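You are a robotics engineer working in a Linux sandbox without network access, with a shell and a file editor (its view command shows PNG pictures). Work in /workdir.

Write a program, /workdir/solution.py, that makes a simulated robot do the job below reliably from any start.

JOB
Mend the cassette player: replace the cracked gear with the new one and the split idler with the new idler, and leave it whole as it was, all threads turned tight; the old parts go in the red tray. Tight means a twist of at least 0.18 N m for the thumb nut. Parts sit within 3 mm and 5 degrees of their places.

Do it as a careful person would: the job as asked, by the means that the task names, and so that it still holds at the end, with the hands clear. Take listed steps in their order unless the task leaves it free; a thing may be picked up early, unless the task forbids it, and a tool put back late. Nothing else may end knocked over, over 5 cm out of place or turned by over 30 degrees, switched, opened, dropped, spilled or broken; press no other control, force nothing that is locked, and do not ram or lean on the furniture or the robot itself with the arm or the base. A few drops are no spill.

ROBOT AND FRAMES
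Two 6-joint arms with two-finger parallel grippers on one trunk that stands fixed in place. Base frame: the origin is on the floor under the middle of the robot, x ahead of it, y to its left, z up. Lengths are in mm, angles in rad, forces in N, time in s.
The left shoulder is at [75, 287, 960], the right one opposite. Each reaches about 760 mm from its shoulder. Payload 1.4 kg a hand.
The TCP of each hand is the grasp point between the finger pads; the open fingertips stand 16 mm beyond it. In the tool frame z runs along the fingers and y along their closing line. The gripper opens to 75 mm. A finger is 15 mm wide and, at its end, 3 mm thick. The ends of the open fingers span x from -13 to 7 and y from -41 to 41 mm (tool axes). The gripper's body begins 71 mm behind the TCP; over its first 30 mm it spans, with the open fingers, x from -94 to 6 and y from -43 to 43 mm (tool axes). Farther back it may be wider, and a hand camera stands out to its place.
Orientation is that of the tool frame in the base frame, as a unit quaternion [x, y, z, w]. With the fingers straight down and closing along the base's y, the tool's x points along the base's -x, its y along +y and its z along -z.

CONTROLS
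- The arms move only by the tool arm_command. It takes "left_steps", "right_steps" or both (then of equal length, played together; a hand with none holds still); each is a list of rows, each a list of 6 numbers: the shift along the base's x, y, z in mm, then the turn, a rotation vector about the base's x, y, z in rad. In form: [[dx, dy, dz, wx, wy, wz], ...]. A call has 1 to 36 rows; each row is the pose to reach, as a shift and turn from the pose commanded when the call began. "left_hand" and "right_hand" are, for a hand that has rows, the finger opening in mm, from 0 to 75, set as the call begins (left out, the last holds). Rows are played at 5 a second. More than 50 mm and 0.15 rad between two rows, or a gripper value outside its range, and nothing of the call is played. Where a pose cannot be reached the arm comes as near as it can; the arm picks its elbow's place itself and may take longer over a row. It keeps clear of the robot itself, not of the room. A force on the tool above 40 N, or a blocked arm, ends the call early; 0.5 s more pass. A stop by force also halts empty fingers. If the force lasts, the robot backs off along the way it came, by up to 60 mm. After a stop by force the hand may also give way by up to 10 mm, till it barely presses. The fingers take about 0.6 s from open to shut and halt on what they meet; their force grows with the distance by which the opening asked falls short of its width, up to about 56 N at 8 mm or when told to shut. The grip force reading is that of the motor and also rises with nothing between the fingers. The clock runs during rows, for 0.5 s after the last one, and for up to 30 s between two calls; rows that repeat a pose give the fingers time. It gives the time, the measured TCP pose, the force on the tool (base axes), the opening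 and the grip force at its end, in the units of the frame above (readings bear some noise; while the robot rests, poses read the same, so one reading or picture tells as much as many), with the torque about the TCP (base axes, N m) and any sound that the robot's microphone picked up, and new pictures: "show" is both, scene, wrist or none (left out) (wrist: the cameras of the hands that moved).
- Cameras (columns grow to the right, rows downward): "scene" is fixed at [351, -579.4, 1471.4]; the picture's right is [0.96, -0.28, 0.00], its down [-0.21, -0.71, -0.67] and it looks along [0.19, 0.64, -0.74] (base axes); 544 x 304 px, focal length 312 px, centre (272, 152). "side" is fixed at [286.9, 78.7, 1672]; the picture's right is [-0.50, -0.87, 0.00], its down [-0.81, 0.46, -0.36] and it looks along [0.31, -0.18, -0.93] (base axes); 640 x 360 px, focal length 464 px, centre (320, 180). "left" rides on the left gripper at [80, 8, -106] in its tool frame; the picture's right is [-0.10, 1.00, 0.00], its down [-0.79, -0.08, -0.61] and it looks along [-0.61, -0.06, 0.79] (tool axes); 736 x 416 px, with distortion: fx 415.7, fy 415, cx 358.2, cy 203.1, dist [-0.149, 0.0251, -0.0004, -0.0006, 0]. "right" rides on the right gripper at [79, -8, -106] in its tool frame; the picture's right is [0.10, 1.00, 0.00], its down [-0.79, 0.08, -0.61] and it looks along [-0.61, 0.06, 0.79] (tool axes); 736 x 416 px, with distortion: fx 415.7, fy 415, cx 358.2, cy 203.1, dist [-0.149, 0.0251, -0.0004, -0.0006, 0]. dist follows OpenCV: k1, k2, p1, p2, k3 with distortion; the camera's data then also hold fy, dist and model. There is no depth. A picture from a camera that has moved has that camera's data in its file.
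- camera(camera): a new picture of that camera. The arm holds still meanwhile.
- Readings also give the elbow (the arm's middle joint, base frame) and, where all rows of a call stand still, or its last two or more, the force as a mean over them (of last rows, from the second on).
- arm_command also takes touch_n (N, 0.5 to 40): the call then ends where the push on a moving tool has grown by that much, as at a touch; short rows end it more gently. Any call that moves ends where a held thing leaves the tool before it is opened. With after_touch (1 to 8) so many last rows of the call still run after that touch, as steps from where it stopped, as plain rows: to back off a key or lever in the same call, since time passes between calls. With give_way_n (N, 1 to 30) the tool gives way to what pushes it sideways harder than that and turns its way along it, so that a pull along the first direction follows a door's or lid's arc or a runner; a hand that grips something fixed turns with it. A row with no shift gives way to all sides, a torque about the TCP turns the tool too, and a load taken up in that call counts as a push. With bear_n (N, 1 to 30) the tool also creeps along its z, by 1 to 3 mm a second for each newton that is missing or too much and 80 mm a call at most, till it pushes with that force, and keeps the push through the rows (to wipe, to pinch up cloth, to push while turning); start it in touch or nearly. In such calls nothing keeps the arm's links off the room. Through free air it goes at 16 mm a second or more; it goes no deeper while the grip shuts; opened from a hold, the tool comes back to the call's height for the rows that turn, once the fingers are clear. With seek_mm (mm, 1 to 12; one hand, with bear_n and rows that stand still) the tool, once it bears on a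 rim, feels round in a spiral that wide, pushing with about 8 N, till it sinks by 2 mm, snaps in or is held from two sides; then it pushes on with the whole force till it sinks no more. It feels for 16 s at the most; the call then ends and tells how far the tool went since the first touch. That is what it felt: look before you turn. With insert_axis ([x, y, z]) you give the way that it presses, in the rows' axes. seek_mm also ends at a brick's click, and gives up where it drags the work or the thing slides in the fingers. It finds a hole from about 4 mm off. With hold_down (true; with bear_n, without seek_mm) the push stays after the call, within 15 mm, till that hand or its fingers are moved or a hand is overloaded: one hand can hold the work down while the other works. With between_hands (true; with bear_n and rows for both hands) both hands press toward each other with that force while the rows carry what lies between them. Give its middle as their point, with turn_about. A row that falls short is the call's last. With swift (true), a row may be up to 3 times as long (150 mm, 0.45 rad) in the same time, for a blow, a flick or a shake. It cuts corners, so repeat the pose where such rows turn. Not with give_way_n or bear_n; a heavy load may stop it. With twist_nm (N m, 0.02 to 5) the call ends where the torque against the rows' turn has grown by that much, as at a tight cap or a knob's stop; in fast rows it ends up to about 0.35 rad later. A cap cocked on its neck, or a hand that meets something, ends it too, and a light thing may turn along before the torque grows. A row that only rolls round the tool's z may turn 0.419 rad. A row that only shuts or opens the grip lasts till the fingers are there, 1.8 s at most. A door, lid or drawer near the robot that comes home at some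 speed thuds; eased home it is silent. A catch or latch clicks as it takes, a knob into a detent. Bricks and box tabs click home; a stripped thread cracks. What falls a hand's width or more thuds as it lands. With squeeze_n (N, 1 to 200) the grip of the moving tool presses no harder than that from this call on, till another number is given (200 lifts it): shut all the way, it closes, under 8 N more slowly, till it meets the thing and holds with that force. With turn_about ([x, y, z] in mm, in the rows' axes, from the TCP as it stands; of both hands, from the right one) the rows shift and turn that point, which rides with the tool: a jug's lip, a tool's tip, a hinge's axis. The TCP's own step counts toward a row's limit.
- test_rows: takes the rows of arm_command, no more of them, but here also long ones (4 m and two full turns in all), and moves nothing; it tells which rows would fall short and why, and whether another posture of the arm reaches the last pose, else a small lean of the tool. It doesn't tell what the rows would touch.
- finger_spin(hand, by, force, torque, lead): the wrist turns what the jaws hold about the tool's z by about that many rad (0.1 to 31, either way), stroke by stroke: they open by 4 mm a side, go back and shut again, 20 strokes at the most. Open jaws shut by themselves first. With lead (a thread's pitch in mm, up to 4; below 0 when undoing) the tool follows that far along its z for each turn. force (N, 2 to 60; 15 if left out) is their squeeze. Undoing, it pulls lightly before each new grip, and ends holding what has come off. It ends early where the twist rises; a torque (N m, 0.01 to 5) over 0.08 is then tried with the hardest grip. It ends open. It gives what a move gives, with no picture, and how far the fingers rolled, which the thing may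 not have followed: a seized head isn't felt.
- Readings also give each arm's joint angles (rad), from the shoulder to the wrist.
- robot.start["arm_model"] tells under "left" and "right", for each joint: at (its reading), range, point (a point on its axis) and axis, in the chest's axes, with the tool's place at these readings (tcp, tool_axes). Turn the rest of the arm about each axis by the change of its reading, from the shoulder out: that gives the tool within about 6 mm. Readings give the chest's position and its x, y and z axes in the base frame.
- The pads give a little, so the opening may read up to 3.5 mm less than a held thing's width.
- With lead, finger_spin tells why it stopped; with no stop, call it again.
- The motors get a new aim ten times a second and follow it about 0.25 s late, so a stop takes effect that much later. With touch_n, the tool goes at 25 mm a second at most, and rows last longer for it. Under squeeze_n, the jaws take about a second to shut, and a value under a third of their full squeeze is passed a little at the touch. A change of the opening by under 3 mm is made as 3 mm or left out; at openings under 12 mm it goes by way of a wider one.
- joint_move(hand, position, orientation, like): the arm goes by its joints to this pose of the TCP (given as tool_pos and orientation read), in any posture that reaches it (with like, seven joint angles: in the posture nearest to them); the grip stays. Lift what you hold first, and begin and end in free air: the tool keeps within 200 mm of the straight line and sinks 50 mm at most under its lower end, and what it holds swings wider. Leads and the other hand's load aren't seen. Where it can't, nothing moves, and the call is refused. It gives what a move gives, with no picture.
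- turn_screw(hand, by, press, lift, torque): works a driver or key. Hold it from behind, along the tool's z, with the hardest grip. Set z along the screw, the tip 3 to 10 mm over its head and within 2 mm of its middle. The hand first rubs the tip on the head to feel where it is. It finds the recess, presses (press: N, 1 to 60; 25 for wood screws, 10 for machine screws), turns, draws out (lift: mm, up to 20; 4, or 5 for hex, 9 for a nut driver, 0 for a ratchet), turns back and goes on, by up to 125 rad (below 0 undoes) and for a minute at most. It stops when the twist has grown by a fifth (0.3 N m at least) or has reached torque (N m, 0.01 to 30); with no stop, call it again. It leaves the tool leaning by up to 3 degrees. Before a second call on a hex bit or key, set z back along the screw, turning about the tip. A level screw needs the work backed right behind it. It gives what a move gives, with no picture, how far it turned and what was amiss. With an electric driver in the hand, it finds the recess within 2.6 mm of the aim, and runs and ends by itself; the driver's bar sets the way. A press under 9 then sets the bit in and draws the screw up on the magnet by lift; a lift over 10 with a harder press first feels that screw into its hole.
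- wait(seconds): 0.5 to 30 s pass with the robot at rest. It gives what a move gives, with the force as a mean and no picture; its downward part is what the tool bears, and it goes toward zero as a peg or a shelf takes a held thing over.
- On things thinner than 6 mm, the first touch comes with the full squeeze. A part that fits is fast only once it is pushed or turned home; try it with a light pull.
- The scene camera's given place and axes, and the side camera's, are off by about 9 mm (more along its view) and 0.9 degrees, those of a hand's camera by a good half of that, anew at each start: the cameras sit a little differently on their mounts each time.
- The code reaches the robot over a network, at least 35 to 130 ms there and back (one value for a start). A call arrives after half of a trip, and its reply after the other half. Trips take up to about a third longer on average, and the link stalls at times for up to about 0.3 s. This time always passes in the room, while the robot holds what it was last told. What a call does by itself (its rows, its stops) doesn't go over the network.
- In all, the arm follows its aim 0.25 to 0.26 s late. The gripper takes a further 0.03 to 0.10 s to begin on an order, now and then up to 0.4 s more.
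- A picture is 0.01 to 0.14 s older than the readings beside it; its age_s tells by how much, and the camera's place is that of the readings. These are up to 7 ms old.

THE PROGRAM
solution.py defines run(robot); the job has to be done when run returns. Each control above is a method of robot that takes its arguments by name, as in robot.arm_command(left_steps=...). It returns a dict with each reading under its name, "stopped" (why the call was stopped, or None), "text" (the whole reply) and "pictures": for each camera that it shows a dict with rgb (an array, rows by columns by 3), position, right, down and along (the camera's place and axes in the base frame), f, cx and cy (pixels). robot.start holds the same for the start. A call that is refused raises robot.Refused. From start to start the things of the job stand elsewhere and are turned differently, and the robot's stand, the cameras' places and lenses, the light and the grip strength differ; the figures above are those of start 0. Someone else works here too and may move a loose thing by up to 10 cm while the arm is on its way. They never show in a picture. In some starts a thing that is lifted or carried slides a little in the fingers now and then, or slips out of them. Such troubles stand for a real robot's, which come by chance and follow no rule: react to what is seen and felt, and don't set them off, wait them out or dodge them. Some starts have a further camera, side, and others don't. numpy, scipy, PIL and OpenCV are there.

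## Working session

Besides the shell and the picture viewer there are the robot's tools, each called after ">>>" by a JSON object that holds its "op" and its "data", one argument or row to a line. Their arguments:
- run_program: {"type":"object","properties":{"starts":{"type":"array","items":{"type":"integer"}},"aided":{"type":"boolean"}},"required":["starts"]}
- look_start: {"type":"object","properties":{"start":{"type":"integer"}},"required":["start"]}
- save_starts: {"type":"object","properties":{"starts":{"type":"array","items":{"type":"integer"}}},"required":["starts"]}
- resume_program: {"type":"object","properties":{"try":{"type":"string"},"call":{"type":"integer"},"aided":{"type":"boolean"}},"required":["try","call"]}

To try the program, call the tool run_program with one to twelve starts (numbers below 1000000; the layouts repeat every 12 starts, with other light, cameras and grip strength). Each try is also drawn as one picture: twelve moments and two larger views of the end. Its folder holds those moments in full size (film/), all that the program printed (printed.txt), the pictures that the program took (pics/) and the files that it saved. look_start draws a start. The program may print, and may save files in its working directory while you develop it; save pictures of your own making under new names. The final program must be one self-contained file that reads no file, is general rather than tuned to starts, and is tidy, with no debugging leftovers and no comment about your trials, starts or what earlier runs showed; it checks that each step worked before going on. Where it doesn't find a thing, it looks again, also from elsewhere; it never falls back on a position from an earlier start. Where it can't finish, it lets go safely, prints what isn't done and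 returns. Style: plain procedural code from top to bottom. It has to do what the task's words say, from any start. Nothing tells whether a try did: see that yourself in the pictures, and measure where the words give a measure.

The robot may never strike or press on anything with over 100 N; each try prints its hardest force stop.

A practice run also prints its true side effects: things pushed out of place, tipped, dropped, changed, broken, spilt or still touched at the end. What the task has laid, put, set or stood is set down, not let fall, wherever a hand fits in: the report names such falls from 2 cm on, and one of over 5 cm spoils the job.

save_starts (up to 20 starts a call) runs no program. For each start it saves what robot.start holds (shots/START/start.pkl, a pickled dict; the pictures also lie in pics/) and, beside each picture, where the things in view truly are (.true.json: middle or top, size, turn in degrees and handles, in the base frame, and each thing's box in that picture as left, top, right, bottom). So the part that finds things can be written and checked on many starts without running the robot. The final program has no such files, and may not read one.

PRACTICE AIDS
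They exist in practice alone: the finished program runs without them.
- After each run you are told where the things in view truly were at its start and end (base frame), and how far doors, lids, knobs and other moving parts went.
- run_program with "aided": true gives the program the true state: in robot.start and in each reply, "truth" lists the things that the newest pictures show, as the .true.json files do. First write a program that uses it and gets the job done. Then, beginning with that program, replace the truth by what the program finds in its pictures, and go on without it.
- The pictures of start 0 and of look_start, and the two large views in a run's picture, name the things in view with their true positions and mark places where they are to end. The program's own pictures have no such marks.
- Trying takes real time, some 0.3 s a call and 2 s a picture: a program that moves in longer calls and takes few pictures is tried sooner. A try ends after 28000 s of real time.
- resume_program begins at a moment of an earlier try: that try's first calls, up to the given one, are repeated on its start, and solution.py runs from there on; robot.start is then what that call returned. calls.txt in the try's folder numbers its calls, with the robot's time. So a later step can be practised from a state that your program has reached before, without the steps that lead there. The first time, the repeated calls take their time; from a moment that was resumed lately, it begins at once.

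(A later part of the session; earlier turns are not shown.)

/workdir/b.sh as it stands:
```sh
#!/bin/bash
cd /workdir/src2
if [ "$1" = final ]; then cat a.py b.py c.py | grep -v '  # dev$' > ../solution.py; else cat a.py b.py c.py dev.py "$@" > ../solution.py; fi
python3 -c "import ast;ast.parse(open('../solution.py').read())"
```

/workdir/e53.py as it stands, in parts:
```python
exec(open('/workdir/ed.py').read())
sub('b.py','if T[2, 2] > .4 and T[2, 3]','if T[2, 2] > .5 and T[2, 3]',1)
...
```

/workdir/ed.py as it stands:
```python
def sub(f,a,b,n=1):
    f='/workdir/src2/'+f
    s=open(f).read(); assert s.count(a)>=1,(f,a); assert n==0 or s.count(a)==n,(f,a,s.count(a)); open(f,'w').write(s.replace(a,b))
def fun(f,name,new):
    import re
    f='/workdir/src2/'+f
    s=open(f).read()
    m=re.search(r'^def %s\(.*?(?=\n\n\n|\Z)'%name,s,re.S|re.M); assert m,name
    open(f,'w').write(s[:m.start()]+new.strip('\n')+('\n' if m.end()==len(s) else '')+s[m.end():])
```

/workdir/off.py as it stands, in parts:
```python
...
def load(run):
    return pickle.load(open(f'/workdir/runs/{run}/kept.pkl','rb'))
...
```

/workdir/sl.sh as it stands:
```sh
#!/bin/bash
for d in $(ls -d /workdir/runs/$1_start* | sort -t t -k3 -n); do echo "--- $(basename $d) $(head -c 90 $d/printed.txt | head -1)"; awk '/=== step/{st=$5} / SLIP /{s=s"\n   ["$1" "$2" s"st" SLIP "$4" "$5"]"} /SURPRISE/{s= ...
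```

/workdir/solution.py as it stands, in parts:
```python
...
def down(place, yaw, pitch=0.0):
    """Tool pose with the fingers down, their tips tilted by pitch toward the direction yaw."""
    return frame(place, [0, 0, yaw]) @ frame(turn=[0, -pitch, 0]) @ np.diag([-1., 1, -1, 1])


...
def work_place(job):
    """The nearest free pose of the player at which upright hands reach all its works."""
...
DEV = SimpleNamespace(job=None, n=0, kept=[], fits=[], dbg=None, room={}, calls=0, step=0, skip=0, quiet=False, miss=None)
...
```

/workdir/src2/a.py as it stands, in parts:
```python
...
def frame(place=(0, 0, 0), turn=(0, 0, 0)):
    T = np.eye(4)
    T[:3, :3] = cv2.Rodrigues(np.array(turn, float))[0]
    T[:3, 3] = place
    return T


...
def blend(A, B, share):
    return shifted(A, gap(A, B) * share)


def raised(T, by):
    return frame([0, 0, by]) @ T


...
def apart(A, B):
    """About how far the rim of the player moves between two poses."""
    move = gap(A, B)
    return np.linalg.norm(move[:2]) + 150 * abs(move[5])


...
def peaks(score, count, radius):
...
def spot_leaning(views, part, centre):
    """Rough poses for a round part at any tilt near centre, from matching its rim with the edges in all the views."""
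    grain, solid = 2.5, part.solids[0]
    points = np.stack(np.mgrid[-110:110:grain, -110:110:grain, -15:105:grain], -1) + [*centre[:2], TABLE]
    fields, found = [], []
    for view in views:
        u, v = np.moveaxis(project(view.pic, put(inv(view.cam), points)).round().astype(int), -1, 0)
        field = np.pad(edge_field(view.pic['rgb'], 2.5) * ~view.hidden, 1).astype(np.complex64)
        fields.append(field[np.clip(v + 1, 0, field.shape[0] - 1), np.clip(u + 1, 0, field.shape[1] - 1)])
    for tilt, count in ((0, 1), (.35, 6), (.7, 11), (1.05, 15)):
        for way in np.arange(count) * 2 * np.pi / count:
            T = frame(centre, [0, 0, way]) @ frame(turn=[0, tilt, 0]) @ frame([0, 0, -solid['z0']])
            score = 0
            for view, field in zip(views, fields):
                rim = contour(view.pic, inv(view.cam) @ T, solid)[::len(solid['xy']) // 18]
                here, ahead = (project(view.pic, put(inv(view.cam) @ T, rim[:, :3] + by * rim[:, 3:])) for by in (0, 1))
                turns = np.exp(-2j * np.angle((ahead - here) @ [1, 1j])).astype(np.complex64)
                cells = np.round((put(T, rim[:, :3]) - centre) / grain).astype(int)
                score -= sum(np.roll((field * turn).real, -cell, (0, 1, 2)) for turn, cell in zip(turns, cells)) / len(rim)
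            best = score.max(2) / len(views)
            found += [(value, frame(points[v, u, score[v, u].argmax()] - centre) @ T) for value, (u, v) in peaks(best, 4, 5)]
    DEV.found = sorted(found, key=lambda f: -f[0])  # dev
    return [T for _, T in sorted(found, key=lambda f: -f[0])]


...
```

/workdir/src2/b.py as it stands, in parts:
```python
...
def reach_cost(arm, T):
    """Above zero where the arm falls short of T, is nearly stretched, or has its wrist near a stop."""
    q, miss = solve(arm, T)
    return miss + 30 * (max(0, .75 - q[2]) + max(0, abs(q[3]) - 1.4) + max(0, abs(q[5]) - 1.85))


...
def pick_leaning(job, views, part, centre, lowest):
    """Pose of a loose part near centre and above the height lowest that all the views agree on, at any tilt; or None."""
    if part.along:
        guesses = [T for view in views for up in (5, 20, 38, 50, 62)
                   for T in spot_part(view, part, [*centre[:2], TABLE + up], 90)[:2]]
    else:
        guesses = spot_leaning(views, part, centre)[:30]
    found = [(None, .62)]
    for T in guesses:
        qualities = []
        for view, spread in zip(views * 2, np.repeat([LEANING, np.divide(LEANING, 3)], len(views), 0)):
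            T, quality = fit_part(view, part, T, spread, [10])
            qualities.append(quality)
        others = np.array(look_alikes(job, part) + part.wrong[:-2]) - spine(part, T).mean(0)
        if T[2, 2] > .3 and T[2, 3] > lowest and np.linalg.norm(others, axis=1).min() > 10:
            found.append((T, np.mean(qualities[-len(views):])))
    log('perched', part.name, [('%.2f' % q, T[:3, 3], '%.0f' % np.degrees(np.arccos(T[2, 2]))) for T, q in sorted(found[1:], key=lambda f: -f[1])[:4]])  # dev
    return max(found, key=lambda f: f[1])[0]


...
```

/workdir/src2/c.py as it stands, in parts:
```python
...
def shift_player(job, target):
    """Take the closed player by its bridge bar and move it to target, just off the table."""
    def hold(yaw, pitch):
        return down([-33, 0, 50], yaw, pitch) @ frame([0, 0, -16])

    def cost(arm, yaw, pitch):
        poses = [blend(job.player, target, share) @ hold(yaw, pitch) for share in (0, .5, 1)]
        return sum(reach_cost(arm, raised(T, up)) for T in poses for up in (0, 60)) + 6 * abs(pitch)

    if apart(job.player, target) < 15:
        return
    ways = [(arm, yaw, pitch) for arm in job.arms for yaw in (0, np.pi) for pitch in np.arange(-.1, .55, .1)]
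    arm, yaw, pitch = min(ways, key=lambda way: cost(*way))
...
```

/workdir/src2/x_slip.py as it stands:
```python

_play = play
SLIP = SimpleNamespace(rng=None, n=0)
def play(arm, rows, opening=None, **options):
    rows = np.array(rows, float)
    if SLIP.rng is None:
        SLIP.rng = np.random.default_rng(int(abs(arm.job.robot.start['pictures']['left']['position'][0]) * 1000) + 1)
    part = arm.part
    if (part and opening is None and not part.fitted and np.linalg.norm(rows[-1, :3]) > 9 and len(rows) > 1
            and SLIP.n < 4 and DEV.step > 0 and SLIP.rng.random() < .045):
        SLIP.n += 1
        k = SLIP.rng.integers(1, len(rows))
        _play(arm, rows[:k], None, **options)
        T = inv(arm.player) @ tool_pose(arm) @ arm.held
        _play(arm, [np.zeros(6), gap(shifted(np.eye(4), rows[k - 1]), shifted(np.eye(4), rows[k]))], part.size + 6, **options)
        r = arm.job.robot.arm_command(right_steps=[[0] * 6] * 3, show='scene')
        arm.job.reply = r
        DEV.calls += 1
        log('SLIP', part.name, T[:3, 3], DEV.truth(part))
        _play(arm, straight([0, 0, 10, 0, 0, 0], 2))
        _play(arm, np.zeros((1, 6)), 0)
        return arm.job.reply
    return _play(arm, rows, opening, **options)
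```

```bash
cd /workdir; cat > /tmp/p.py <<'EOF'
exec(open('/workdir/ed.py').read())
sub('c.py','''        poses = [blend(job.player, target, share) @ hold(yaw, pitch) for share in (0, .5, 1)]
        return sum(reach_cost(arm, raised(T, up)) for T in poses for up in (0, 60)) + 6 * abs(pitch)

    if apart(job.player, target) < 15:
        return
''','''        poses = [blend(job.player, target, share) @ hold(yaw, pitch) for share in (0, .5, 1, 1 + 40 / away)]
        return sum(reach_cost(arm, raised(T, up)) for T in poses for up in (0, 60)) + 6 * abs(pitch)

    away = apart(job.player, target)
    if away < 15:
        return
''',1)
sub('c.py','''    """Take the closed player by its bridge bar and move it to target, just off the table."""''','''    """Take the closed player by its bridge bar and move it to target, just off the table and with reach to spare."""''',1)
sub('a.py','''                score -= sum(np.roll((field * turn).real, -cell, (0, 1, 2)) for turn, cell in zip(turns, cells)) / len(rim)
            best = score.max(2) / len(views)
            found += [(value, frame(points[v, u, score[v, u].argmax()] - centre) @ T) for value, (u, v) in peaks(best, 4, 5)]
''','''                for turn, cell in zip(turns, cells):
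                    score -= np.roll((field * turn).real, -cell, (0, 1, 2)) / len(rim)
            for value, (u, v) in peaks(score.max(2) / len(views), 4, 5):
                found.append((value, frame(points[v, u, score[v, u].argmax()] - centre) @ T))
''',1)
sub('b.py','''    """Pose of a loose part near centre and above the height lowest that all the views agree on, at any tilt; or None."""''','''    """Pose of a loose part, at any tilt, near centre and higher than lowest, that all the views agree on; or None."""''',1)
EOF
python3 /tmp/p.py; awk 'length>120 && !/# dev$/ {print FILENAME": "FNR": "length}' src2/a.py src2/b.py src2/c.py; grep "=== step" runs/055_start249/log.txt | tail -2; grep "=== step" runs/053_start234/log.txt | tail -1;  grep "=== step" runs/055_start247/log.txt | tail -1; cat resume.txt; cat src2/dev.py | head -140; cat t_lean3.py
```

```text
1865 #523 === step 14 check_scrap split idler call 1143
1867 #524 === step 15 put_back None call 1145
1680 #599 === step 15 put_back None call 976
2238 #1135 === step 15 put_back None call 1436
/workdir/runs/055_start249/ck15.pkl


import pickle, traceback
np.set_printoptions(precision=1, suppress=True, linewidth=190)
DEG = np.array([1, 1, 1, 57.3, 57.3, 57.3])
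DEV = SimpleNamespace(job=None, n=0, kept=[], fits=[], dbg=None, room={}, calls=0, step=0, skip=0, quiet=False, miss=None)
def log(*a):
    if DEV.job is None or DEV.quiet:
        return print(*a)
    with open('log.txt', 'a') as f:
        print('%4.0f #%d' % (DEV.job.reply['t'], DEV.n), *a, file=f)
def _draw(label, dbg=None):
    dbg = dbg or DEV.dbg
    if dbg is None or DEV.job is None or DEV.quiet: return
    pic, uv, w = dbg
    DEV.n += 1
    im = (255 * (pic['rgb'][:, :, ::-1] / 255.) ** .7).astype(np.uint8)
    for p, x in zip(uv, w):
        cv2.circle(im, tuple((p + .5).astype(int).tolist()), 1, (0, 255, 0) if x > .4 else (0, 0, 255), -1)
    cv2.putText(im, '%s t=%.0f' % (label, DEV.job.reply['t']), (200, 400), 0, .6, (0, 255, 255), 1)
    cv2.imwrite('d%03d.jpg' % DEV.n, im)
def _best(name):
    fits, DEV.fits = DEV.fits, []
    if not fits: return log('   see', name, 'nothing')
    q, dbg, g = max(fits, key=lambda f: f[0])
    _draw('%s %.2f' % (name, q), dbg)
    log('   see', name, ' '.join('%.2f' % f[0] for f in fits[:12]), g * DEG[:len(g)])
def _keep(arm, pic):
    job = arm.job
    DEV.kept.append(dict(side=arm.side, n=DEV.n, pic={k: (cv2.imencode('.png', v)[1] if k == 'rgb' else v) for k, v in pic.items()}, tool=tool_pose(arm), mount=arm.mount, width=width(arm), player=arm.player, t=job.reply['t'], truth=job.reply.get('truth'), held=arm.held, part=arm.part and arm.part.name, parts=[(p.name, p.fitted, p.up, p.place) for p in job.parts]))
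def _said():
    DEV.calls += 1
    r = DEV.job.reply
    s = ' | '.join(l for l in r['text'].split('\n') if l and not l.startswith(('left_', 'right_', 'chest', 't:', 'left joints', 'right joints')) and 'picture' not in l)
    if s or r['stopped']: log('SAID', s)
def _spot(part, arms, cost, T):
    log('spot', part.name, T[:2, 3], 'yaw %.1f room %.0f cost %.0f' % (heading(T), DEV.room[cost], cost), [int(distance(a, T)) for a in arms])
def _hold(arm, part, cost, hold):
    T = pose_of(arm, part) @ hold
    log('take', part.name, arm.side, 'pitch %.1f cost %.1f d %.0f turn %.1f' % (np.arccos(-hold[2, 2]), cost, distance(arm, T), (heading(T) - bearing(arm, T)) % (2 * np.pi) - np.pi))
def _nut(arm, nut):
    c = [t for t in DEV.job.reply.get('truth') or [] if t['name'] == 'thumb nut']
    if not c: return ''
    t = min(c, key=lambda t: np.linalg.norm(np.array(t['centre']) - tool_pose(arm)[:3, 3]))
    return 'TRUE %s %s' % (t['centre'][2], t['yaw'])
def _truth(part):
    return [(t['name'], t['centre'], t['yaw'], t['tilt']) for t in DEV.job.reply.get('truth') or [] if part and t['name'].split()[-1] == part.name.split()[-1]]
def _player():
    return [(t['centre'], t['yaw'], t['tilt']) for t in DEV.job.reply.get('truth') or [] if t['name'] == 'cassette player']
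DEV.player = _player
def _see(arm, part):
    snap(arm)
    DEV.draw('dev', (DEV.job.reply['pictures'][arm.side], [], []))
    c = [t for t in DEV.job.reply.get('truth') or [] if t['name'].split()[-1] == part.name.split()[-1]]
    t = min(c, key=lambda t: np.linalg.norm(np.array(t['centre']) - tool_pose(arm)[:3, 3]), default=None)
    return t and (t['centre'], t['tilt'])
DEV.see = _see
def _flush():
    log('     steps', *DEV.steps)
    DEV.steps = []
DEV.steps, DEV.flush = [], _flush
DEV.draw, DEV.best, DEV.keep, DEV.said, DEV.spot, DEV.hold, DEV.nut, DEV.truth = _draw, _best, _keep, _said, _spot, _hold, _nut, _truth
def where(arm):
    T = inv(arm.player) @ tool_pose(arm)
    r = arm.job.reply
    return 'tip %s ax %s yaw %.0f q2 %.2f q5 %.2f w %.1f F %s Mz %s lead %s' % (put(T, [0, 0, 16]), np.degrees(T[:2, 2]), np.degrees(np.arctan2(-T[1, 0], -T[0, 0])), joints(arm)[2], joints(arm)[5], width(arm), r[arm.side + '_contact_force'], r[arm.side + '_ft_torque'][2], lead(arm) * DEG)

_persist, _new_job, _run = persist, new_job, run
def persist(job, step, part):
    k = DEV.step
    DEV.step += 1
    if k < DEV.skip: return
    log('=== step', k, step.__name__, part and part.name, 'call', DEV.calls)
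    robot, job.robot = job.robot, None
    pickle.dump((job, k, DEV.calls, DEV.n), open('ck%d.pkl' % k, 'wb'))
    job.robot = robot
    try:
        if DEV.what:
            what, DEV.what = DEV.what, None
            first = [step]
            def again(job, part):
                if first.pop() if first else False: raise Surprise(what)
                return step(job, part)
            return _persist(job, again, part)
        return _persist(job, step, part)
    except Trouble as t:
        log('TROUBLE', t)
        raise
_recover, DEV.what = recover, None
def recover(job, part, what):
    robot, job.robot = job.robot, None
    pickle.dump((job, DEV.step - 1, DEV.calls, DEV.n, what), open('rk%d.pkl' % DEV.calls, 'wb'))
    job.robot = robot
    log('=== recover call', DEV.calls)
    _recover(job, part, what)
def new_job(robot):
    if robot.start['t'] < 1:
        return _new_job(robot)
    job, DEV.skip, DEV.calls, DEV.n, *what = pickle.load(open(open('/workdir/resume.txt').read().strip(), 'rb'))
    DEV.what = what and what[0]
    job.robot, job.reply, DEV.job = robot, robot.start, job
    fresh = SimpleNamespace()
    describe_player(fresh)
    job.deck = fresh.deck
    for p, q in zip(job.parts, fresh.parts):
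        p.__dict__.update({k: v for k, v in q.__dict__.items() if k not in p.__dict__})
    for arm in job.arms:
        if arm.span[2, 0] < .5: arm.span[2, 0], arm.span[3] = .55, .97 * arm.span[3]
    return job
def run(robot):
    import time
    t0 = time.process_time()
    try:
        _run(robot)
        verdict(robot)
    finally:
        log('END cpu %.0f calls %d pics %d' % (time.process_time() - t0, DEV.calls, len(DEV.kept)))
        pickle.dump(DEV.kept, open('kept.pkl', 'wb'))

def verdict(robot):
    truth = robot.arm_command(right_steps=[[0] * 6], show='scene').get('truth')
    if not truth: return
    get = lambda name: [t for t in truth if t['name'] == name]
    P = get('cassette player')
    if not P: return log('VERDICT no player')
    P = frame([*P[0]['centre'][:2], TABLE], [0, 0, np.radians(P[0]['yaw'])]) @ frame([35.5, 9, 0])
    out = []
    for name, want in (('gear', [(-24, -22, 37)]), ('idler', [(20.5, 20.4, 37)]), ('reel wheel', [(0, 0, 42)]), ('bridge bar', [(0, 0, 57)]), ('thumb nut', [(65, 0, 68), (-65, 0, 68)])):
        for w in want:
            c = [(np.linalg.norm(put(inv(P), t['centre']) - w), t['tilt']) for t in get(name)]
            if not c: out.append(name + ' unseen')
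            elif min(c)[0] > 2.6 or min(c)[1] > 3: out.append('%s off %.1f tilt %s' % (name, *min(c)))
    R = get('red tray')
    for name in ('cracked gear', 'split idler'):
        if not get(name) or not R: out.append(name + ' unseen'); continue
        T = frame(R[0]['centre'], [0, 0, np.radians(R[0]['yaw'])])
        p = put(inv(T), get(name)[0]['centre'])
        if abs(p[0]) > 62 or abs(p[1]) > 62 or abs(p[2] + 4) > 2: out.append('%s at %s' % (name, p))
    log('VERDICT', out or 'ok')
from off import *
import time
C=pickle.load(open('lean.pkl','rb'))
for d,t,name,ks,tr,pl in C:
    if 'bar' in name: continue
    job,arm=mkjob(ks[0]); part=next(p for p in job.parts if p.name==name)
    P = frame([*pl['centre'][:2], TABLE], [0, 0, np.radians(pl['yaw'])]) @ frame([35.5, 9, 0])
    job.player=P
    views=[]
    for k in ks:
        v=mkview(k); arm.player=k['player']; see_player(arm,v); v.cam=P@inv(arm.player)@v.cam; views.append(v)
    cam=views[0].cam; ray=cam[:3,:3]@[0,-.18,1]; centre=cam[:3,3]+ray*(TABLE+55-cam[2,3])/ray[2]
    t0=time.time()
    mid=lambda T: put(T,[0,0,(part.solids[0]['z1'])/2])
    res=[]
    for i,T in enumerate(spot_leaning(views,part,centre)[:30]):
        qs=[]
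        for view, spread in zip(views * 2, np.repeat([LEANING, np.divide(LEANING, 3)], len(views), 0)):
            T, q = fit_part(view, part, T, spread, [10]); qs.append(q)
        others = np.array(look_alikes(job, part)) - spine(part, T).mean(0)
        if np.linalg.norm(others, axis=1).min() > 10:
            res.append((np.mean(qs[3:]),i,np.round(qs[3:],2).tolist(),np.linalg.norm(mid(T)-tr['centre']),np.degrees(np.arccos(T[2,2]))))
    res.sort(reverse=True)
    good=[r for r in res if r[3]<4]; bad=[r for r in res if r[3]>=4]
    f=lambda r: '%.2f #%d %s e%.0f t%.0f'%r
    print(d,name,tr['tilt'],'%.0fs'%(time.time()-t0),'GOOD',good and f(good[0]),'n',len(good),'BAD',bad and f(bad[0]))
```

```bash
cd /workdir; ./b.sh; cat > /tmp/tp.py <<'EOF'
import pickle,glob,sys
src=open('/workdir/solution.py').read()
exec(src)
DEV.quiet=True
for d in sorted(glob.glob('/workdir/runs/055_start*')+glob.glob('/workdir/runs/053_start*')):
    for k in (1,15):
        try: job=pickle.load(open(d+'/ck%d.pkl'%k,'rb'))[0]
        except Exception as e: continue
        if k==1:
            log=lambda *a:None
            target=work_place(job)
        else:
            away = apart(job.player, job.start)
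            if away<=40: continue
            target = blend(job.start, job.player, 22 / max(away, 22))
        away=apart(job.player,target)
        if away<15: continue
        def hold(yaw, pitch):
            return down([-33, 0, 50], yaw, pitch) @ frame([0, 0, -16])
        out=[]
        for shares in ((0,.5,1),(0,.5,1,1+40/away)):
            def cost(arm, yaw, pitch):
                poses = [blend(job.player, target, share) @ hold(yaw, pitch) for share in shares]
                return sum(reach_cost(arm, raised(T, up)) for T in poses for up in (0, 60)) + 6 * abs(pitch)
            ways = [(arm, yaw, pitch) for arm in job.arms for yaw in (0, np.pi) for pitch in np.arange(-.1, .55, .1)]
            w=min(ways,key=lambda w:cost(*w))
            out.append('%s %.0f %.1f c%.1f'%(w[0].side,w[1],w[2],cost(*w)))
        print(d[-12:],k,'%.0f'%away,out)
EOF
python3 /tmp/tp.py
```

```text
053_start228 1 102 ['right 3 0.3 c1.8', 'right 3 0.3 c1.9']
053_start228 15 85 ['right 3 0.2 c1.2', 'right 3 0.3 c1.8']
053_start229 1 100 ['right 3 0.3 c1.8', 'right 3 0.3 c1.8']
053_start229 15 82 ['right 3 0.2 c1.2', 'right 3 0.3 c2.4']
053_start230 1 42 ['right 0 0.0 c0.0', 'right 0 0.0 c0.0']
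053_start230 15 22 ['right 0 0.0 c0.0', 'right 0 0.0 c0.0']
053_start231 1 71 ['right 0 0.0 c0.0', 'right 0 -0.1 c0.6']
053_start231 15 54 ['right 0 0.0 c0.0', 'right 0 -0.1 c1.2']
053_start232 1 22 ['right 3 0.0 c0.0', 'right 3 0.0 c0.1']
053_start233 1 41 ['right 3 0.0 c0.1', 'right 3 0.0 c0.1']
053_start234 1 228 ['left 0 0.3 c1.8', 'left 0 0.3 c1.8']
053_start234 15 207 ['left 0 0.3 c1.8', 'left 0 0.3 c1.8']
053_start235 1 81 ['left 0 0.2 c1.2', 'left 0 0.2 c1.3']
053_start235 15 59 ['left 0 0.1 c0.7', 'left 0 0.3 c1.8']
053_start236 1 141 ['left 0 0.2 c1.2', 'left 0 0.2 c1.2']
053_start236 15 121 ['left 0 0.1 c0.6', 'left 0 0.2 c1.2']
053_start237 1 117 ['right 3 0.4 c2.4', 'right 3 0.4 c2.4']
053_start237 15 103 ['right 3 0.3 c1.8', 'right 3 0.4 c2.4']
053_start238 1 20 ['right 3 0.0 c0.0', 'right 3 0.0 c0.0']
055_start240 1 103 ['right 3 0.3 c1.9', 'right 3 0.3 c1.9']
055_start241 1 100 ['right 3 0.3 c1.8', 'right 3 0.3 c1.8']
055_start241 15 87 ['right 3 0.2 c1.2', 'right 3 0.4 c2.4']
055_start242 1 42 ['right 0 0.0 c0.0', 'right 0 0.0 c0.0']
055_start243 1 71 ['right 0 0.0 c0.0', 'right 0 -0.1 c0.6']
055_start243 15 52 ['right 0 0.0 c0.0', 'right 0 -0.1 c0.8']
055_start244 1 22 ['right 3 0.0 c0.0', 'right 3 0.0 c0.0']
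055_start245 1 43 ['right 3 0.0 c0.0', 'right 3 0.0 c0.0']
055_start245 15 21 ['right 3 0.0 c0.0', 'right 3 0.1 c0.8']
055_start246 1 228 ['left 0 0.3 c1.8', 'left 0 0.3 c1.8']
055_start246 15 197 ['left 0 0.3 c1.8', 'left 0 0.3 c2.0']
055_start247 1 81 ['left 0 0.2 c1.2', 'left 0 0.2 c1.3']
055_start247 15 60 ['left 0 0.1 c0.7', 'left 0 0.3 c1.8']
055_start248 1 132 ['left 0 0.2 c1.2', 'left 0 0.2 c1.2']
055_start248 15 110 ['left 0 0.1 c0.7', 'left 0 0.2 c1.2']
055_start249 1 117 ['right 3 0.4 c2.4', 'right 3 0.4 c2.4']
055_start249 15 99 ['right 3 0.3 c1.8', 'right 3 0.4 c2.4']
055_start250 1 20 ['right 3 0.0 c0.0', 'right 3 0.0 c0.0']
```

```bash
cd /workdir; sed -i 's/\* 1000) + 1)/* 1000) + 2)/' src2/x_slip.py; ./b.sh x_slip.py; cp -r src2 src2_bak059
```

```text
(no output)
```

>>> {"op": "run_program", "data": {
  "starts": [252,253,254,255,256,257,258,259,260,261,262,263],
  "aided": true
}}

```text
start 252: the program ran to its end; ended at 1588 s after 957 calls; force stops 0; side effects: none; picture: runs/059_start252/film.png
truly, at the start (base frame, mm): cassette player middle [487.0, -31.0, 776.0], turned -109.0 degrees; gear middle [460.0, 215.0, 748.0], turned -90.0 degrees; idler middle [572.0, 236.0, 748.0], turned 14.0 degrees; reel wheel middle [484.0, -67.0, 782.0], turned -109.0 degrees; bridge bar middle [484.0, -67.0, 797.0], turned -109.0 degrees; thumb nut middle [505.0, -6.0, 808.0], turned -109.0 degrees; thumb nut middle [463.0, -129.0, 808.0], turned -109.0 degrees; cracked gear middle [471.0, -37.0, 777.0], turned -109.0 degrees; split idler middle [497.0, -93.0, 777.0], turned -109.0 degrees; deck scrap top [526.0, -260.0, 744.0], turned -93.0 degrees; red tray middle [526.0, -260.0, 752.0], turned -93.0 degrees; blue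 tray middle [525.0, 235.0, 746.0], turned -90.0 degrees
truly, at the end (base frame, mm): cassette player middle [465.0, -17.0, 776.0], turned -106.0 degrees; gear middle [450.0, -24.0, 777.0], turned -155.0 degrees; idler middle [478.0, -78.0, 777.0], turned -23.0 degrees; reel wheel middle [464.0, -53.0, 782.0], turned -106.0 degrees; bridge bar middle [465.0, -52.0, 797.0], turned -106.0 degrees; thumb nut middle [482.0, 10.0, 808.0], turned -66.0 degrees; thumb nut middle [446.0, -115.0, 808.0], turned -60.0 degrees; cracked gear middle [507.0, -258.0, 748.0], turned -176.0 degrees; split idler middle [557.0, -282.0, 748.0], turned 179.0 degrees; deck scrap top [526.0, -261.0, 744.0], turned -93.0 degrees; red tray middle [526.0, -261.0, 752.0], turned -93.0 degrees; blue tray middle [525.0, 235.0, 746.0], turned -90.0 degrees; orange t-shirt middle [641.0, 483.0, 781.0], its own corners (two of the hem, then the upper outer ends) [[640.0, 472.0, 783.0], [648.0, 476.0, 745.0], [660.0, 543.0, 745.0], [698.0, 440.0, 745.0]], the middle of its top edge [702.0, 488.0, 746.0], 17% lying open; teal tray middle [650.0, 490.0, 746.0], turned -90.0 degrees

start 253: the program ran to its end; ended at 1853 s after 1095 calls; force stops 0; side effects: none; picture: runs/059_start253/film.png
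truly, at the start (base frame, mm): cassette player middle [538.0, -99.0, 776.0], turned -146.0 degrees; gear middle [410.0, 154.0, 748.0], turned -90.0 degrees; idler middle [533.0, 231.0, 748.0], turned -61.0 degrees; reel wheel middle [515.0, -127.0, 782.0], turned -146.0 degrees; bridge bar middle [515.0, -127.0, 797.0], turned -146.0 degrees; thumb nut middle [568.0, -90.0, 808.0], turned -146.0 degrees; thumb nut middle [461.0, -163.0, 808.0], turned -146.0 degrees; cracked gear middle [522.0, -95.0, 777.0], turned -146.0 degrees; split idler middle [509.0, -155.0, 777.0], turned -146.0 degrees; deck scrap top [471.0, -333.0, 744.0], turned -100.0 degrees; red tray middle [471.0, -333.0, 752.0], turned -100.0 degrees; blue tray middle [475.0, 174.0, 746.0], turned -90.0 degrees
truly, at the end (base frame, mm): cassette player middle [505.0, -101.0, 776.0], turned -146.0 degrees; gear middle [489.0, -97.0, 777.0], turned -152.0 degrees; idler middle [476.0, -157.0, 777.0], turned -109.0 degrees; reel wheel middle [482.0, -128.0, 782.0], turned -145.0 degrees; bridge bar middle [481.0, -128.0, 797.0], turned -146.0 degrees; thumb nut middle [535.0, -92.0, 808.0], turned -109.0 degrees; thumb nut middle [428.0, -165.0, 808.0], turned -109.0 degrees; cracked gear middle [460.0, -332.0, 748.0], turned -172.0 degrees; split idler middle [512.0, -313.0, 748.0], turned -161.0 degrees; deck scrap top [471.0, -332.0, 744.0], turned -100.0 degrees; red tray middle [471.0, -332.0, 752.0], turned -100.0 degrees; blue tray middle [475.0, 174.0, 746.0], turned -90.0 degrees; orange t-shirt middle [591.0, 433.0, 781.0], its own corners (two of the hem, then the upper outer ends) [[590.0, 422.0, 783.0], [598.0, 426.0, 745.0], [610.0, 493.0, 745.0], [648.0, 390.0, 745.0]], the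 middle of its top edge [652.0, 438.0, 746.0], 17% lying open; teal tray middle [600.0, 440.0, 746.0], turned -90.0 degrees

start 254: the program ran to its end; ended at 2081 s after 1254 calls; force stops 0; side effects: none; picture: runs/059_start254/film.png
truly, at the start (base frame, mm): cassette player middle [473.0, -35.0, 776.0], turned -70.0 degrees; gear middle [460.0, 215.0, 748.0], turned -90.0 degrees; idler middle [572.0, 262.0, 748.0], turned 106.0 degrees; reel wheel middle [493.0, -65.0, 782.0], turned -70.0 degrees; bridge bar middle [493.0, -65.0, 797.0], turned -70.0 degrees; thumb nut middle [471.0, -4.0, 808.0], turned -70.0 degrees; thumb nut middle [516.0, -126.0, 808.0], turned -70.0 degrees; cracked gear middle [464.0, -50.0, 777.0], turned -70.0 degrees; split idler middle [519.0, -77.0, 777.0], turned -70.0 degrees; deck scrap top [531.0, -281.0, 744.0], turned -86.0 degrees; blue tray middle [525.0, 235.0, 746.0], turned -90.0 degrees; red tray middle [531.0, -281.0, 752.0], turned -86.0 degrees
truly, at the end (base frame, mm): cassette player middle [458.0, -51.0, 776.0], turned -71.0 degrees; gear middle [450.0, -65.0, 777.0], turned 31.0 degrees; idler middle [504.0, -94.0, 777.0], turned -69.0 degrees; reel wheel middle [478.0, -81.0, 782.0], turned -81.0 degrees; bridge bar middle [478.0, -80.0, 797.0], turned -71.0 degrees; thumb nut middle [457.0, -20.0, 808.0], turned 102.0 degrees; thumb nut middle [499.0, -143.0, 808.0], turned -45.0 degrees; cracked gear middle [510.0, -286.0, 748.0], turned -52.0 degrees; split idler middle [563.0, -255.0, 748.0], turned 3.0 degrees; deck scrap top [531.0, -281.0, 744.0], turned -86.0 degrees; blue tray middle [525.0, 235.0, 746.0], turned -90.0 degrees; red tray middle [531.0, -281.0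, 752.0], turned -86.0 degrees; orange t-shirt middle [641.0, 483.0, 781.0], its own corners (two of the hem, then the upper outer ends) [[640.0, 472.0, 783.0], [648.0, 476.0, 745.0], [660.0, 543.0, 745.0], [698.0, 440.0, 745.0]], the middle of its top edge [702.0, 488.0, 746.0], 17% lying open

start 255: the program ran to its end; ended at 1828 s after 1083 calls; force stops 0; side effects: none; picture: runs/059_start255/film.png
truly, at the start (base frame, mm): cassette player middle [474.0, -36.0, 776.0], turned -75.0 degrees; gear middle [294.0, 203.0, 748.0], turned -85.0 degrees; idler middle [408.0, 216.0, 748.0], turned -136.0 degrees; reel wheel middle [492.0, -68.0, 782.0], turned -75.0 degrees; bridge bar middle [492.0, -68.0, 797.0], turned -75.0 degrees; thumb nut middle [475.0, -5.0, 808.0], turned -75.0 degrees; thumb nut middle [508.0, -131.0, 808.0], turned -75.0 degrees; cracked gear middle [464.0, -50.0, 777.0], turned -75.0 degrees; split idler middle [517.0, -83.0, 777.0], turned -75.0 degrees; deck scrap top [383.0, -267.0, 744.0], turned -93.0 degrees; blue tray middle [357.0, 228.0, 746.0], turned -85.0 degrees; red tray middle [383.0, -267.0, 752.0], turned -93.0 degrees
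truly, at the end (base frame, mm): cassette player middle [447.0, -42.0, 776.0], turned -75.0 degrees; gear middle [438.0, -56.0, 777.0], turned -117.0 degrees; idler middle [490.0, -88.0, 777.0], turned 19.0 degrees; reel wheel middle [465.0, -73.0, 782.0], turned -77.0 degrees; bridge bar middle [465.0, -73.0, 797.0], turned -75.0 degrees; thumb nut middle [448.0, -10.0, 808.0], turned -64.0 degrees; thumb nut middle [481.0, -136.0, 808.0], turned -38.0 degrees; cracked gear middle [376.0, -269.0, 748.0], turned -27.0 degrees; split idler middle [425.0, -250.0, 748.0], turned -95.0 degrees; deck scrap top [383.0, -268.0, 744.0], turned -93.0 degrees; red tray middle [383.0, -268.0, 752.0], turned -93.0 degrees; blue tray middle [357.0, 228.0, 746.0], turned -85.0 degrees; orange t-shirt middle [491.0, 483.0, 781.0], its own corners (two of the hem, then the upper outer ends) [[490.0, 472.0, 783.0], [498.0, 476.0, 745.0], [510.0, 543.0, 745.0], [548.0, 441.0, 745.0]], the middle of its top edge [552.0, 488.0, 746.0], 17% lying open; teal tray middle [500.0, 490.0, 746.0], turned -90.0 degrees; yellow tub middle [510.0, -542.0, 762.0], turned -90.0 degrees

start 256: the program ran to its end; ended at 1838 s after 1126 calls; force stops 0; side effects: none; picture: runs/059_start256/film.png
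truly, at the start (base frame, mm): cassette player middle [485.0, -110.0, 776.0], turned -93.0 degrees; gear middle [499.0, 153.0, 748.0], turned -86.0 degrees; idler middle [545.0, 233.0, 748.0], turned 56.0 degrees; reel wheel middle [492.0, -146.0, 782.0], turned -93.0 degrees; bridge bar middle [492.0, -146.0, 797.0], turned -93.0 degrees; thumb nut middle [496.0, -81.0, 808.0], turned -93.0 degrees; thumb nut middle [488.0, -211.0, 808.0], turned -93.0 degrees; cracked gear middle [472.0, -121.0, 777.0], turned -93.0 degrees; split idler middle [511.0, -168.0, 777.0], turned -93.0 degrees; deck scrap top [572.0, -328.0, 744.0], turned -86.0 degrees; blue tray middle [563.0, 177.0, 746.0], turned -86.0 degrees; red tray middle [572.0, -328.0, 752.0], turned -86.0 degrees
truly, at the end (base frame, mm): cassette player middle [469.0, -113.0, 776.0], turned -92.0 degrees; gear middle [455.0, -123.0, 777.0], turned 2.0 degrees; idler middle [496.0, -169.0, 777.0], turned 30.0 degrees; reel wheel middle [477.0, -148.0, 782.0], turned -92.0 degrees; bridge bar middle [477.0, -149.0, 797.0], turned -92.0 degrees; thumb nut middle [479.0, -83.0, 808.0], turned -57.0 degrees; thumb nut middle [474.0, -213.0, 808.0], turned -52.0 degrees; cracked gear middle [547.0, -330.0, 748.0], turned -87.0 degrees; split idler middle [605.0, -306.0, 748.0], turned -89.0 degrees; deck scrap top [574.0, -327.0, 744.0], turned -86.0 degrees; red tray middle [574.0, -327.0, 752.0], turned -86.0 degrees; blue tray middle [563.0, 177.0, 746.0], turned -86.0 degrees

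start 257: the program ran to its end; ended at 1881 s after 1167 calls; force stops 0; side effects: none; picture: runs/059_start257/film.png
truly, at the start (base frame, mm): cassette player middle [474.0, -84.0, 776.0], turned -98.0 degrees; gear middle [412.0, 168.0, 748.0], turned -100.0 degrees; idler middle [470.0, 125.0, 748.0], turned -23.0 degrees; reel wheel middle [478.0, -120.0, 782.0], turned -98.0 degrees; bridge bar middle [478.0, -120.0, 797.0], turned -98.0 degrees; thumb nut middle [487.0, -56.0, 808.0], turned -98.0 degrees; thumb nut middle [469.0, -184.0, 808.0], turned -98.0 degrees; cracked gear middle [460.0, -93.0, 777.0], turned -98.0 degrees; split idler middle [495.0, -143.0, 777.0], turned -98.0 degrees; deck scrap top [544.0, -317.0, 744.0], turned -96.0 degrees; red tray middle [544.0, -317.0, 752.0], turned -96.0 degrees; blue tray middle [480.0, 177.0, 746.0], turned -100.0 degrees
truly, at the end (base frame, mm): cassette player middle [458.0, -92.0, 776.0], turned -96.0 degrees; gear middle [444.0, -102.0, 777.0], turned 9.0 degrees; idler middle [481.0, -150.0, 777.0], turned -128.0 degrees; reel wheel middle [463.0, -128.0, 782.0], turned -96.0 degrees; bridge bar middle [464.0, -129.0, 797.0], turned -96.0 degrees; thumb nut middle [470.0, -63.0, 808.0], turned 112.0 degrees; thumb nut middle [456.0, -192.0, 808.0], turned -60.0 degrees; cracked gear middle [522.0, -316.0, 748.0], turned -32.0 degrees; split idler middle [572.0, -336.0, 748.0], turned -70.0 degrees; deck scrap top [544.0, -317.0, 744.0], turned -96.0 degrees; blue tray middle [480.0, 177.0, 746.0], turned -99.0 degrees; red tray middle [544.0, -317.0, 752.0], turned -96.0 degrees; orange t-shirt middle [641.0, 433.0, 781.0], its own corners (two of the hem,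 then the upper outer ends) [[640.0, 422.0, 783.0], [648.0, 426.0, 745.0], [660.0, 493.0, 745.0], [698.0, 390.0, 745.0]], the middle of its top edge [702.0, 438.0, 746.0], 17% lying open; teal tray middle [650.0, 440.0, 746.0], turned -90.0 degrees

start 258: the program ran to its end; ended at 1634 s after 952 calls; force stops 0; side effects: none; picture: runs/059_start258/film.png
truly, at the start (base frame, mm): cassette player middle [524.0, 76.0, 776.0], turned -53.0 degrees; gear middle [460.0, 315.0, 748.0], turned -90.0 degrees; idler middle [470.0, 384.0, 748.0], turned 94.0 degrees; reel wheel middle [552.0, 53.0, 782.0], turned -53.0 degrees; bridge bar middle [552.0, 53.0, 797.0], turned -53.0 degrees; thumb nut middle [513.0, 105.0, 808.0], turned -53.0 degrees; thumb nut middle [591.0, 1.0, 808.0], turned -53.0 degrees; cracked gear middle [520.0, 59.0, 777.0], turned -53.0 degrees; split idler middle [581.0, 49.0, 777.0], turned -53.0 degrees; deck scrap top [534.0, -183.0, 744.0], turned -85.0 degrees; red tray middle [534.0, -183.0, 752.0], turned -85.0 degrees; blue tray middle [525.0, 335.0, 746.0], turned -90.0 degrees
truly, at the end (base frame, mm): cassette player middle [507.0, 66.0, 776.0], turned -57.0 degrees; gear middle [502.0, 50.0, 777.0], turned -120.0 degrees; idler middle [562.0, 36.0, 777.0], turned -33.0 degrees; reel wheel middle [534.0, 42.0, 782.0], turned -57.0 degrees; bridge bar middle [534.0, 41.0, 797.0], turned -57.0 degrees; thumb nut middle [498.0, 96.0, 808.0], turned -26.0 degrees; thumb nut middle [569.0, -13.0, 808.0], turned -16.0 degrees; cracked gear middle [510.0, -183.0, 748.0], turned 174.0 degrees; split idler middle [563.0, -197.0, 748.0], turned 34.0 degrees; deck scrap top [535.0, -183.0, 744.0],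 turned -85.0 degrees; blue tray middle [528.0, 334.0, 746.0], turned -90.0 degrees; red tray middle [535.0, -183.0, 752.0], turned -85.0 degrees; yellow tub middle [660.0, -442.0, 762.0], turned -90.0 degrees

start 259: the program ran to its end; ended at 1466 s after 857 calls; force stops 0; side effects: none; picture: runs/059_start259/film.png
truly, at the start (base frame, mm): cassette player middle [487.0, 50.0, 776.0], turned -96.0 degrees; gear middle [410.0, 265.0, 748.0], turned -90.0 degrees; idler middle [491.0, 288.0, 748.0], turned -20.0 degrees; reel wheel middle [492.0, 14.0, 782.0], turned -96.0 degrees; bridge bar middle [492.0, 14.0, 797.0], turned -96.0 degrees; thumb nut middle [499.0, 79.0, 808.0], turned -96.0 degrees; thumb nut middle [485.0, -51.0, 808.0], turned -96.0 degrees; cracked gear middle [473.0, 40.0, 777.0], turned -96.0 degrees; split idler middle [510.0, -9.0, 777.0], turned -96.0 degrees; deck scrap top [496.0, -219.0, 744.0], turned -95.0 degrees; blue tray middle [475.0, 285.0, 746.0], turned -90.0 degrees; red tray middle [496.0, -219.0, 752.0], turned -95.0 degrees
truly, at the end (base frame, mm): cassette player middle [419.0, 15.0, 776.0], turned -95.0 degrees; gear middle [405.0, 5.0, 777.0], turned -152.0 degrees; idler middle [443.0, -42.0, 777.0], turned -69.0 degrees; reel wheel middle [425.0, -21.0, 782.0], turned -95.0 degrees; bridge bar middle [425.0, -21.0, 797.0], turned -95.0 degrees; thumb nut middle [433.0, 416.0, 747.0], turned -54.0 degrees; thumb nut middle [429.0, -207.0, 757.0], turned 51.0 degrees; cracked gear middle [479.0, -215.0, 748.0], turned -23.0 degrees; split idler middle [534.0, -198.0, 748.0], turned -83.0 degrees; deck scrap top [496.0, -219.0, 744.0], turned -95.0 degrees; blue tray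 middle [476.0, 284.0, 746.0], turned -90.0 degrees; red tray middle [496.0, -219.0, 752.0], turned -95.0 degrees; orange t-shirt middle [591.0, 533.0, 781.0], its own corners (two of the hem, then the upper outer ends) [[590.0, 522.0, 783.0], [598.0, 526.0, 745.0], [610.0, 593.0, 745.0], [648.0, 490.0, 745.0]], the middle of its top edge [652.0, 538.0, 746.0], 17% lying open; yellow tub middle [610.0, -492.0, 762.0], turned -90.0 degrees; teal tray middle [600.0, 540.0, 746.0], turned -90.0 degrees
Stopped: the lie was again and again not as expected. Not done: screw the outer thumb nut on tight; screw the inner thumb nut on tight; check the cracked gear in the red tray; check the split idler in the red tray; move the player back.

start 260: the program ran to its end; ended at 1746 s after 1018 calls; force stops 0; side effects: none; picture: runs/059_start260/film.png
truly, at the start (base frame, mm): cassette player middle [491.0, 78.0, 776.0], turned -66.0 degrees; gear middle [360.0, 315.0, 748.0], turned -90.0 degrees; idler middle [396.0, 384.0, 748.0], turned -34.0 degrees; reel wheel middle [513.0, 50.0, 782.0], turned -66.0 degrees; bridge bar middle [513.0, 50.0, 797.0], turned -66.0 degrees; thumb nut middle [487.0, 109.0, 808.0], turned -66.0 degrees; thumb nut middle [540.0, -9.0, 808.0], turned -66.0 degrees; cracked gear middle [483.0, 63.0, 777.0], turned -66.0 degrees; split idler middle [540.0, 40.0, 777.0], turned -66.0 degrees; deck scrap top [421.0, -158.0, 744.0], turned -84.0 degrees; blue tray middle [425.0, 335.0, 746.0], turned -90.0 degrees; red tray middle [421.0, -158.0, 752.0], turned -84.0 degrees
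truly, at the end (base frame, mm): cassette player middle [459.0, 73.0, 776.0], turned -65.0 degrees; gear middle [451.0, 58.0, 777.0], turned -136.0 degrees; idler middle [509.0, 35.0, 777.0], turned -105.0 degrees; reel wheel middle [481.0, 45.0, 782.0], turned -65.0 degrees; bridge bar middle [481.0, 45.0, 797.0], turned -65.0 degrees; thumb nut middle [454.0, 104.0, 808.0], turned -35.0 degrees; thumb nut middle [508.0, -14.0, 808.0], turned -28.0 degrees; cracked gear middle [423.0, -156.0, 748.0], turned -18.0 degrees; split idler middle [383.0, -185.0, 748.0], turned -160.0 degrees; deck scrap top [421.0, -158.0, 744.0], turned -84.0 degrees; blue tray middle [426.0, 335.0, 746.0], turned -90.0 degrees; red tray middle [421.0, -158.0, 752.0], turned -84.0 degrees; yellow tub middle [560.0, -442.0, 762.0], turned -90.0 degrees; orange t-shirt middle [541.0, 583.0, 781.0], its own corners (two of the hem, then the upper outer ends) [[540.0, 572.0, 783.0], [548.0, 576.0, 745.0], [560.0, 643.0, 745.0], [598.0, 540.0, 745.0]], the middle of its top edge [602.0, 588.0, 746.0], 17% lying open; teal tray middle [550.0, 590.0, 746.0], turned -90.0 degrees

start 261: the program ran to its end; ended at 1824 s after 1095 calls; force stops 0; side effects: none; picture: runs/059_start261/film.png
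truly, at the start (base frame, mm): cassette player middle [514.0, -93.0, 776.0], turned -106.0 degrees; gear middle [510.0, 165.0, 748.0], turned -90.0 degrees; idler middle [529.0, 235.0, 748.0], turned 130.0 degrees; reel wheel middle [513.0, -129.0, 782.0], turned -106.0 degrees; bridge bar middle [513.0, -129.0, 797.0], turned -106.0 degrees; thumb nut middle [530.0, -66.0, 808.0], turned -106.0 degrees; thumb nut middle [495.0, -191.0, 808.0], turned -106.0 degrees; cracked gear middle [498.0, -100.0, 777.0], turned -106.0 degrees; split idler middle [527.0, -154.0, 777.0], turned -106.0 degrees; deck scrap top [604.0, -331.0, 744.0], turned -79.0 degrees; red tray middle [604.0, -331.0, 752.0], turned -79.0 degrees; blue tray middle [575.0, 185.0, 746.0], turned -90.0 degrees
truly, at the end (base frame, mm): cassette player middle [491.0, -108.0, 776.0], turned -103.0 degrees; gear middle [476.0, -116.0, 777.0], turned 30.0 degrees; idler middle [507.0, -169.0, 777.0], turned 120.0 degrees; reel wheel middle [492.0, -145.0, 782.0], turned -112.0 degrees; bridge bar middle [492.0, -145.0, 797.0], turned -103.0 degrees; thumb nut middle [506.0, -81.0, 808.0], turned -75.0 degrees; thumb nut middle [478.0, -208.0, 808.0], turned -70.0 degrees; cracked gear middle [575.0, -330.0, 748.0], turned 178.0 degrees; split idler middle [625.0, -302.0, 748.0], turned -51.0 degrees; deck scrap top [605.0, -331.0, 744.0], turned -79.0 degrees; red tray middle [605.0, -331.0, 752.0], turned -79.0 degrees; blue tray middle [574.0, 184.0, 746.0], turned -90.0 degrees; orange t-shirt middle [691.0, 433.0, 781.0], its own corners (two of the hem, then the upper outer ends) [[690.0, 422.0, 783.0], [698.0, 426.0, 745.0], [710.0, 492.0, 745.0], [748.0, 390.0, 745.0]], the middle of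 its top edge [752.0, 438.0, 746.0], 17% lying open

start 262: the program ran to its end; ended at 1677 s after 969 calls; force stops 0; side effects: none; picture: runs/059_start262/film.png
truly, at the start (base frame, mm): cassette player middle [461.0, -96.0, 776.0], turned -94.0 degrees; gear middle [457.0, 150.0, 748.0], turned -88.0 degrees; idler middle [558.0, 154.0, 748.0], turned -137.0 degrees; reel wheel middle [468.0, -131.0, 782.0], turned -94.0 degrees; bridge bar middle [468.0, -131.0, 797.0], turned -94.0 degrees; thumb nut middle [472.0, -66.0, 808.0], turned -94.0 degrees; thumb nut middle [463.0, -196.0, 808.0], turned -94.0 degrees; cracked gear middle [447.0, -106.0, 777.0], turned -94.0 degrees; split idler middle [487.0, -153.0, 777.0], turned -94.0 degrees; deck scrap top [526.0, -333.0, 744.0], turned -93.0 degrees; red tray middle [526.0, -333.0, 752.0], turned -93.0 degrees; blue tray middle [521.0, 173.0, 746.0], turned -88.0 degrees
truly, at the end (base frame, mm): cassette player middle [439.0, -96.0, 776.0], turned -94.0 degrees; gear middle [426.0, -107.0, 777.0], turned -15.0 degrees; idler middle [465.0, -154.0, 777.0], turned -32.0 degrees; reel wheel middle [446.0, -132.0, 782.0], turned -84.0 degrees; bridge bar middle [447.0, -131.0, 797.0], turned -94.0 degrees; thumb nut middle [450.0, -67.0, 808.0], turned -55.0 degrees; thumb nut middle [442.0, -197.0, 808.0], turned -54.0 degrees; cracked gear middle [506.0, -333.0, 748.0], turned -177.0 degrees; split idler middle [559.0, -312.0, 748.0], turned -56.0 degrees; deck scrap top [526.0, -334.0, 744.0], turned -93.0 degrees; red tray middle [526.0, -334.0, 752.0], turned -93.0 degrees; blue tray middle [523.0, 173.0, 746.0], turned -88.0 degrees; orange t-shirt middle [641.0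, 433.0, 781.0], its own corners (two of the hem, then the upper outer ends) [[640.0, 422.0, 783.0], [648.0, 426.0, 745.0], [660.0, 493.0, 745.0], [698.0, 390.0, 745.0]], the middle of its top edge [702.0, 438.0, 746.0], 17% lying open; teal tray middle [650.0, 440.0, 746.0], turned -90.0 degrees

start 263: the program ran to its end; ended at 1947 s after 1218 calls; force stops 0; side effects: none; picture: runs/059_start263/film.png
truly, at the start (base frame, mm): cassette player middle [464.0, -104.0, 776.0], turned -88.0 degrees; gear middle [410.0, 160.0, 748.0], turned -96.0 degrees; idler middle [529.0, 191.0, 748.0], turned 59.0 degrees; reel wheel middle [474.0, -138.0, 782.0], turned -88.0 degrees; bridge bar middle [474.0, -138.0, 797.0], turned -88.0 degrees; thumb nut middle [471.0, -73.0, 808.0], turned -88.0 degrees; thumb nut middle [477.0, -203.0, 808.0], turned -88.0 degrees; cracked gear middle [451.0, -115.0, 777.0], turned -88.0 degrees; split idler middle [495.0, -158.0, 777.0], turned -88.0 degrees; deck scrap top [475.0, -325.0, 744.0], turned -90.0 degrees; red tray middle [475.0, -325.0, 752.0], turned -90.0 degrees; blue tray middle [476.0, 174.0, 746.0], turned -96.0 degrees
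truly, at the end (base frame, mm): cassette player middle [464.0, -104.0, 776.0], turned -88.0 degrees; gear middle [452.0, -116.0, 777.0], turned -100.0 degrees; idler middle [496.0, -158.0, 777.0], turned 66.0 degrees; reel wheel middle [474.0, -139.0, 782.0], turned -87.0 degrees; bridge bar middle [475.0, -138.0, 797.0], turned -88.0 degrees; thumb nut middle [472.0, -73.0, 808.0], turned -16.0 degrees; thumb nut middle [477.0, -203.0, 808.0], turned -140.0 degrees; cracked gear middle [468.0, -323.0, 748.0], turned -178.0 degrees; split idler middle [512.0, -301.0, 748.0], turned -81.0 degrees; deck scrap top [474.0, -328.0, 744.0], turned -90.0 degrees; red tray middle [474.0, -328.0, 752.0], turned -90.0 degrees; blue tray middle [476.0, 174.0, 746.0], turned -96.0 degrees; orange t-shirt middle [591.0, 433.0, 781.0], its own corners (two of the hem, then the upper outer ends) [[590.0, 422.0, 783.0], [598.0, 426.0, 745.0], [610.0, 493.0, 745.0], [648.0, 390.0, 745.0]], the middle of its top edge [652.0, 438.0, 746.0], 17% lying open; teal tray middle [600.0, 440.0, 746.0], turned -90.0 degrees
```

```bash
cd /workdir; ./sl.sh 059
```

```text
--- 059_start252 
.. [LEFT s15] STOP way
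    VERDICT ok
--- 059_start253 
..
   [367 #73 s1 SLIP outer thumb]
   [943 #149 s8 SLIP new idler]
   [951 #149 s8 SLIP new idler] part P
    VERDICT ok
--- 059_start254 
..
   [634 #106 s2 SLIP inner thumb] part.
   [745 #131 s5 SLIP cracked gear] part.
   [1075 #182 s9 SLIP reel wheel] part.
   [1114 #196 s9 SLIP reel wheel] part. lie TIP
    VERDICT ok
--- 059_start255 
..
   [640 #107 s3 SLIP bridge bar] part
   [935 #158 s8 SLIP new idler] part P
   [1110 #368 s9 SLIP reel wheel] part
    VERDICT ok
--- 059_start256 
..
   [594 #107 s2 SLIP inner thumb] part.
   [821 #155 s7 SLIP split idler] part P... P.. SETTLE badgrip part P
   [1033 #751 s8 SLIP new idler] part P [LEAD]
    VERDICT ok
--- 059_start257 
.. part P. lie
   [853 #377 s6 SLIP new gear] part TIP lie TIP
    VERDICT ok
--- 059_start258 
..
   [785 #137 s6 SLIP new gear] part
    VERDICT ok
--- 059_start259 Stopped: the lie was again and again not as expected. Not done: screw the outer thumb nut 
..
   [338 #83 s1 SLIP outer thumb] part P... P... P... P... P... P part... P part... P part... P part... P... P... P... P... P... P... P... P. lie TIP SLID part. part. part.. part. part. part.. part... lie TIP lie TIP part. part.. part.. TROUBLE
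    VERDICT ['thumb nut off 131.8 tilt 90', 'thumb nut off 255.7 tilt 90']
--- 059_start260 
..
   [727 #130 s5 SLIP cracked gear] part P
   [944 #349 s8 SLIP new idler] part
   [1429 #427 s12 SLIP inner thumb] part
    VERDICT ok
--- 059_start261 
.. part.
   [952 #168 s8 SLIP new idler] part.
    VERDICT ok
--- 059_start262 
..
   [347 #78 s1 SLIP outer thumb] part. part.
   [754 #159 s6 SLIP new gear] part.
    VERDICT ok
--- 059_start263 
..
   [669 #125 s5 SLIP cracked gear]
   [981 #178 s10 SLIP bridge bar] part.
   [1011 #202 s10 SLIP bridge bar] part.
   [1098 #240 s11 SLIP outer thumb] part. lie TIP lie TIP lie TIP part.
    VERDICT ['bridge bar off 1.4 tilt 180']
```

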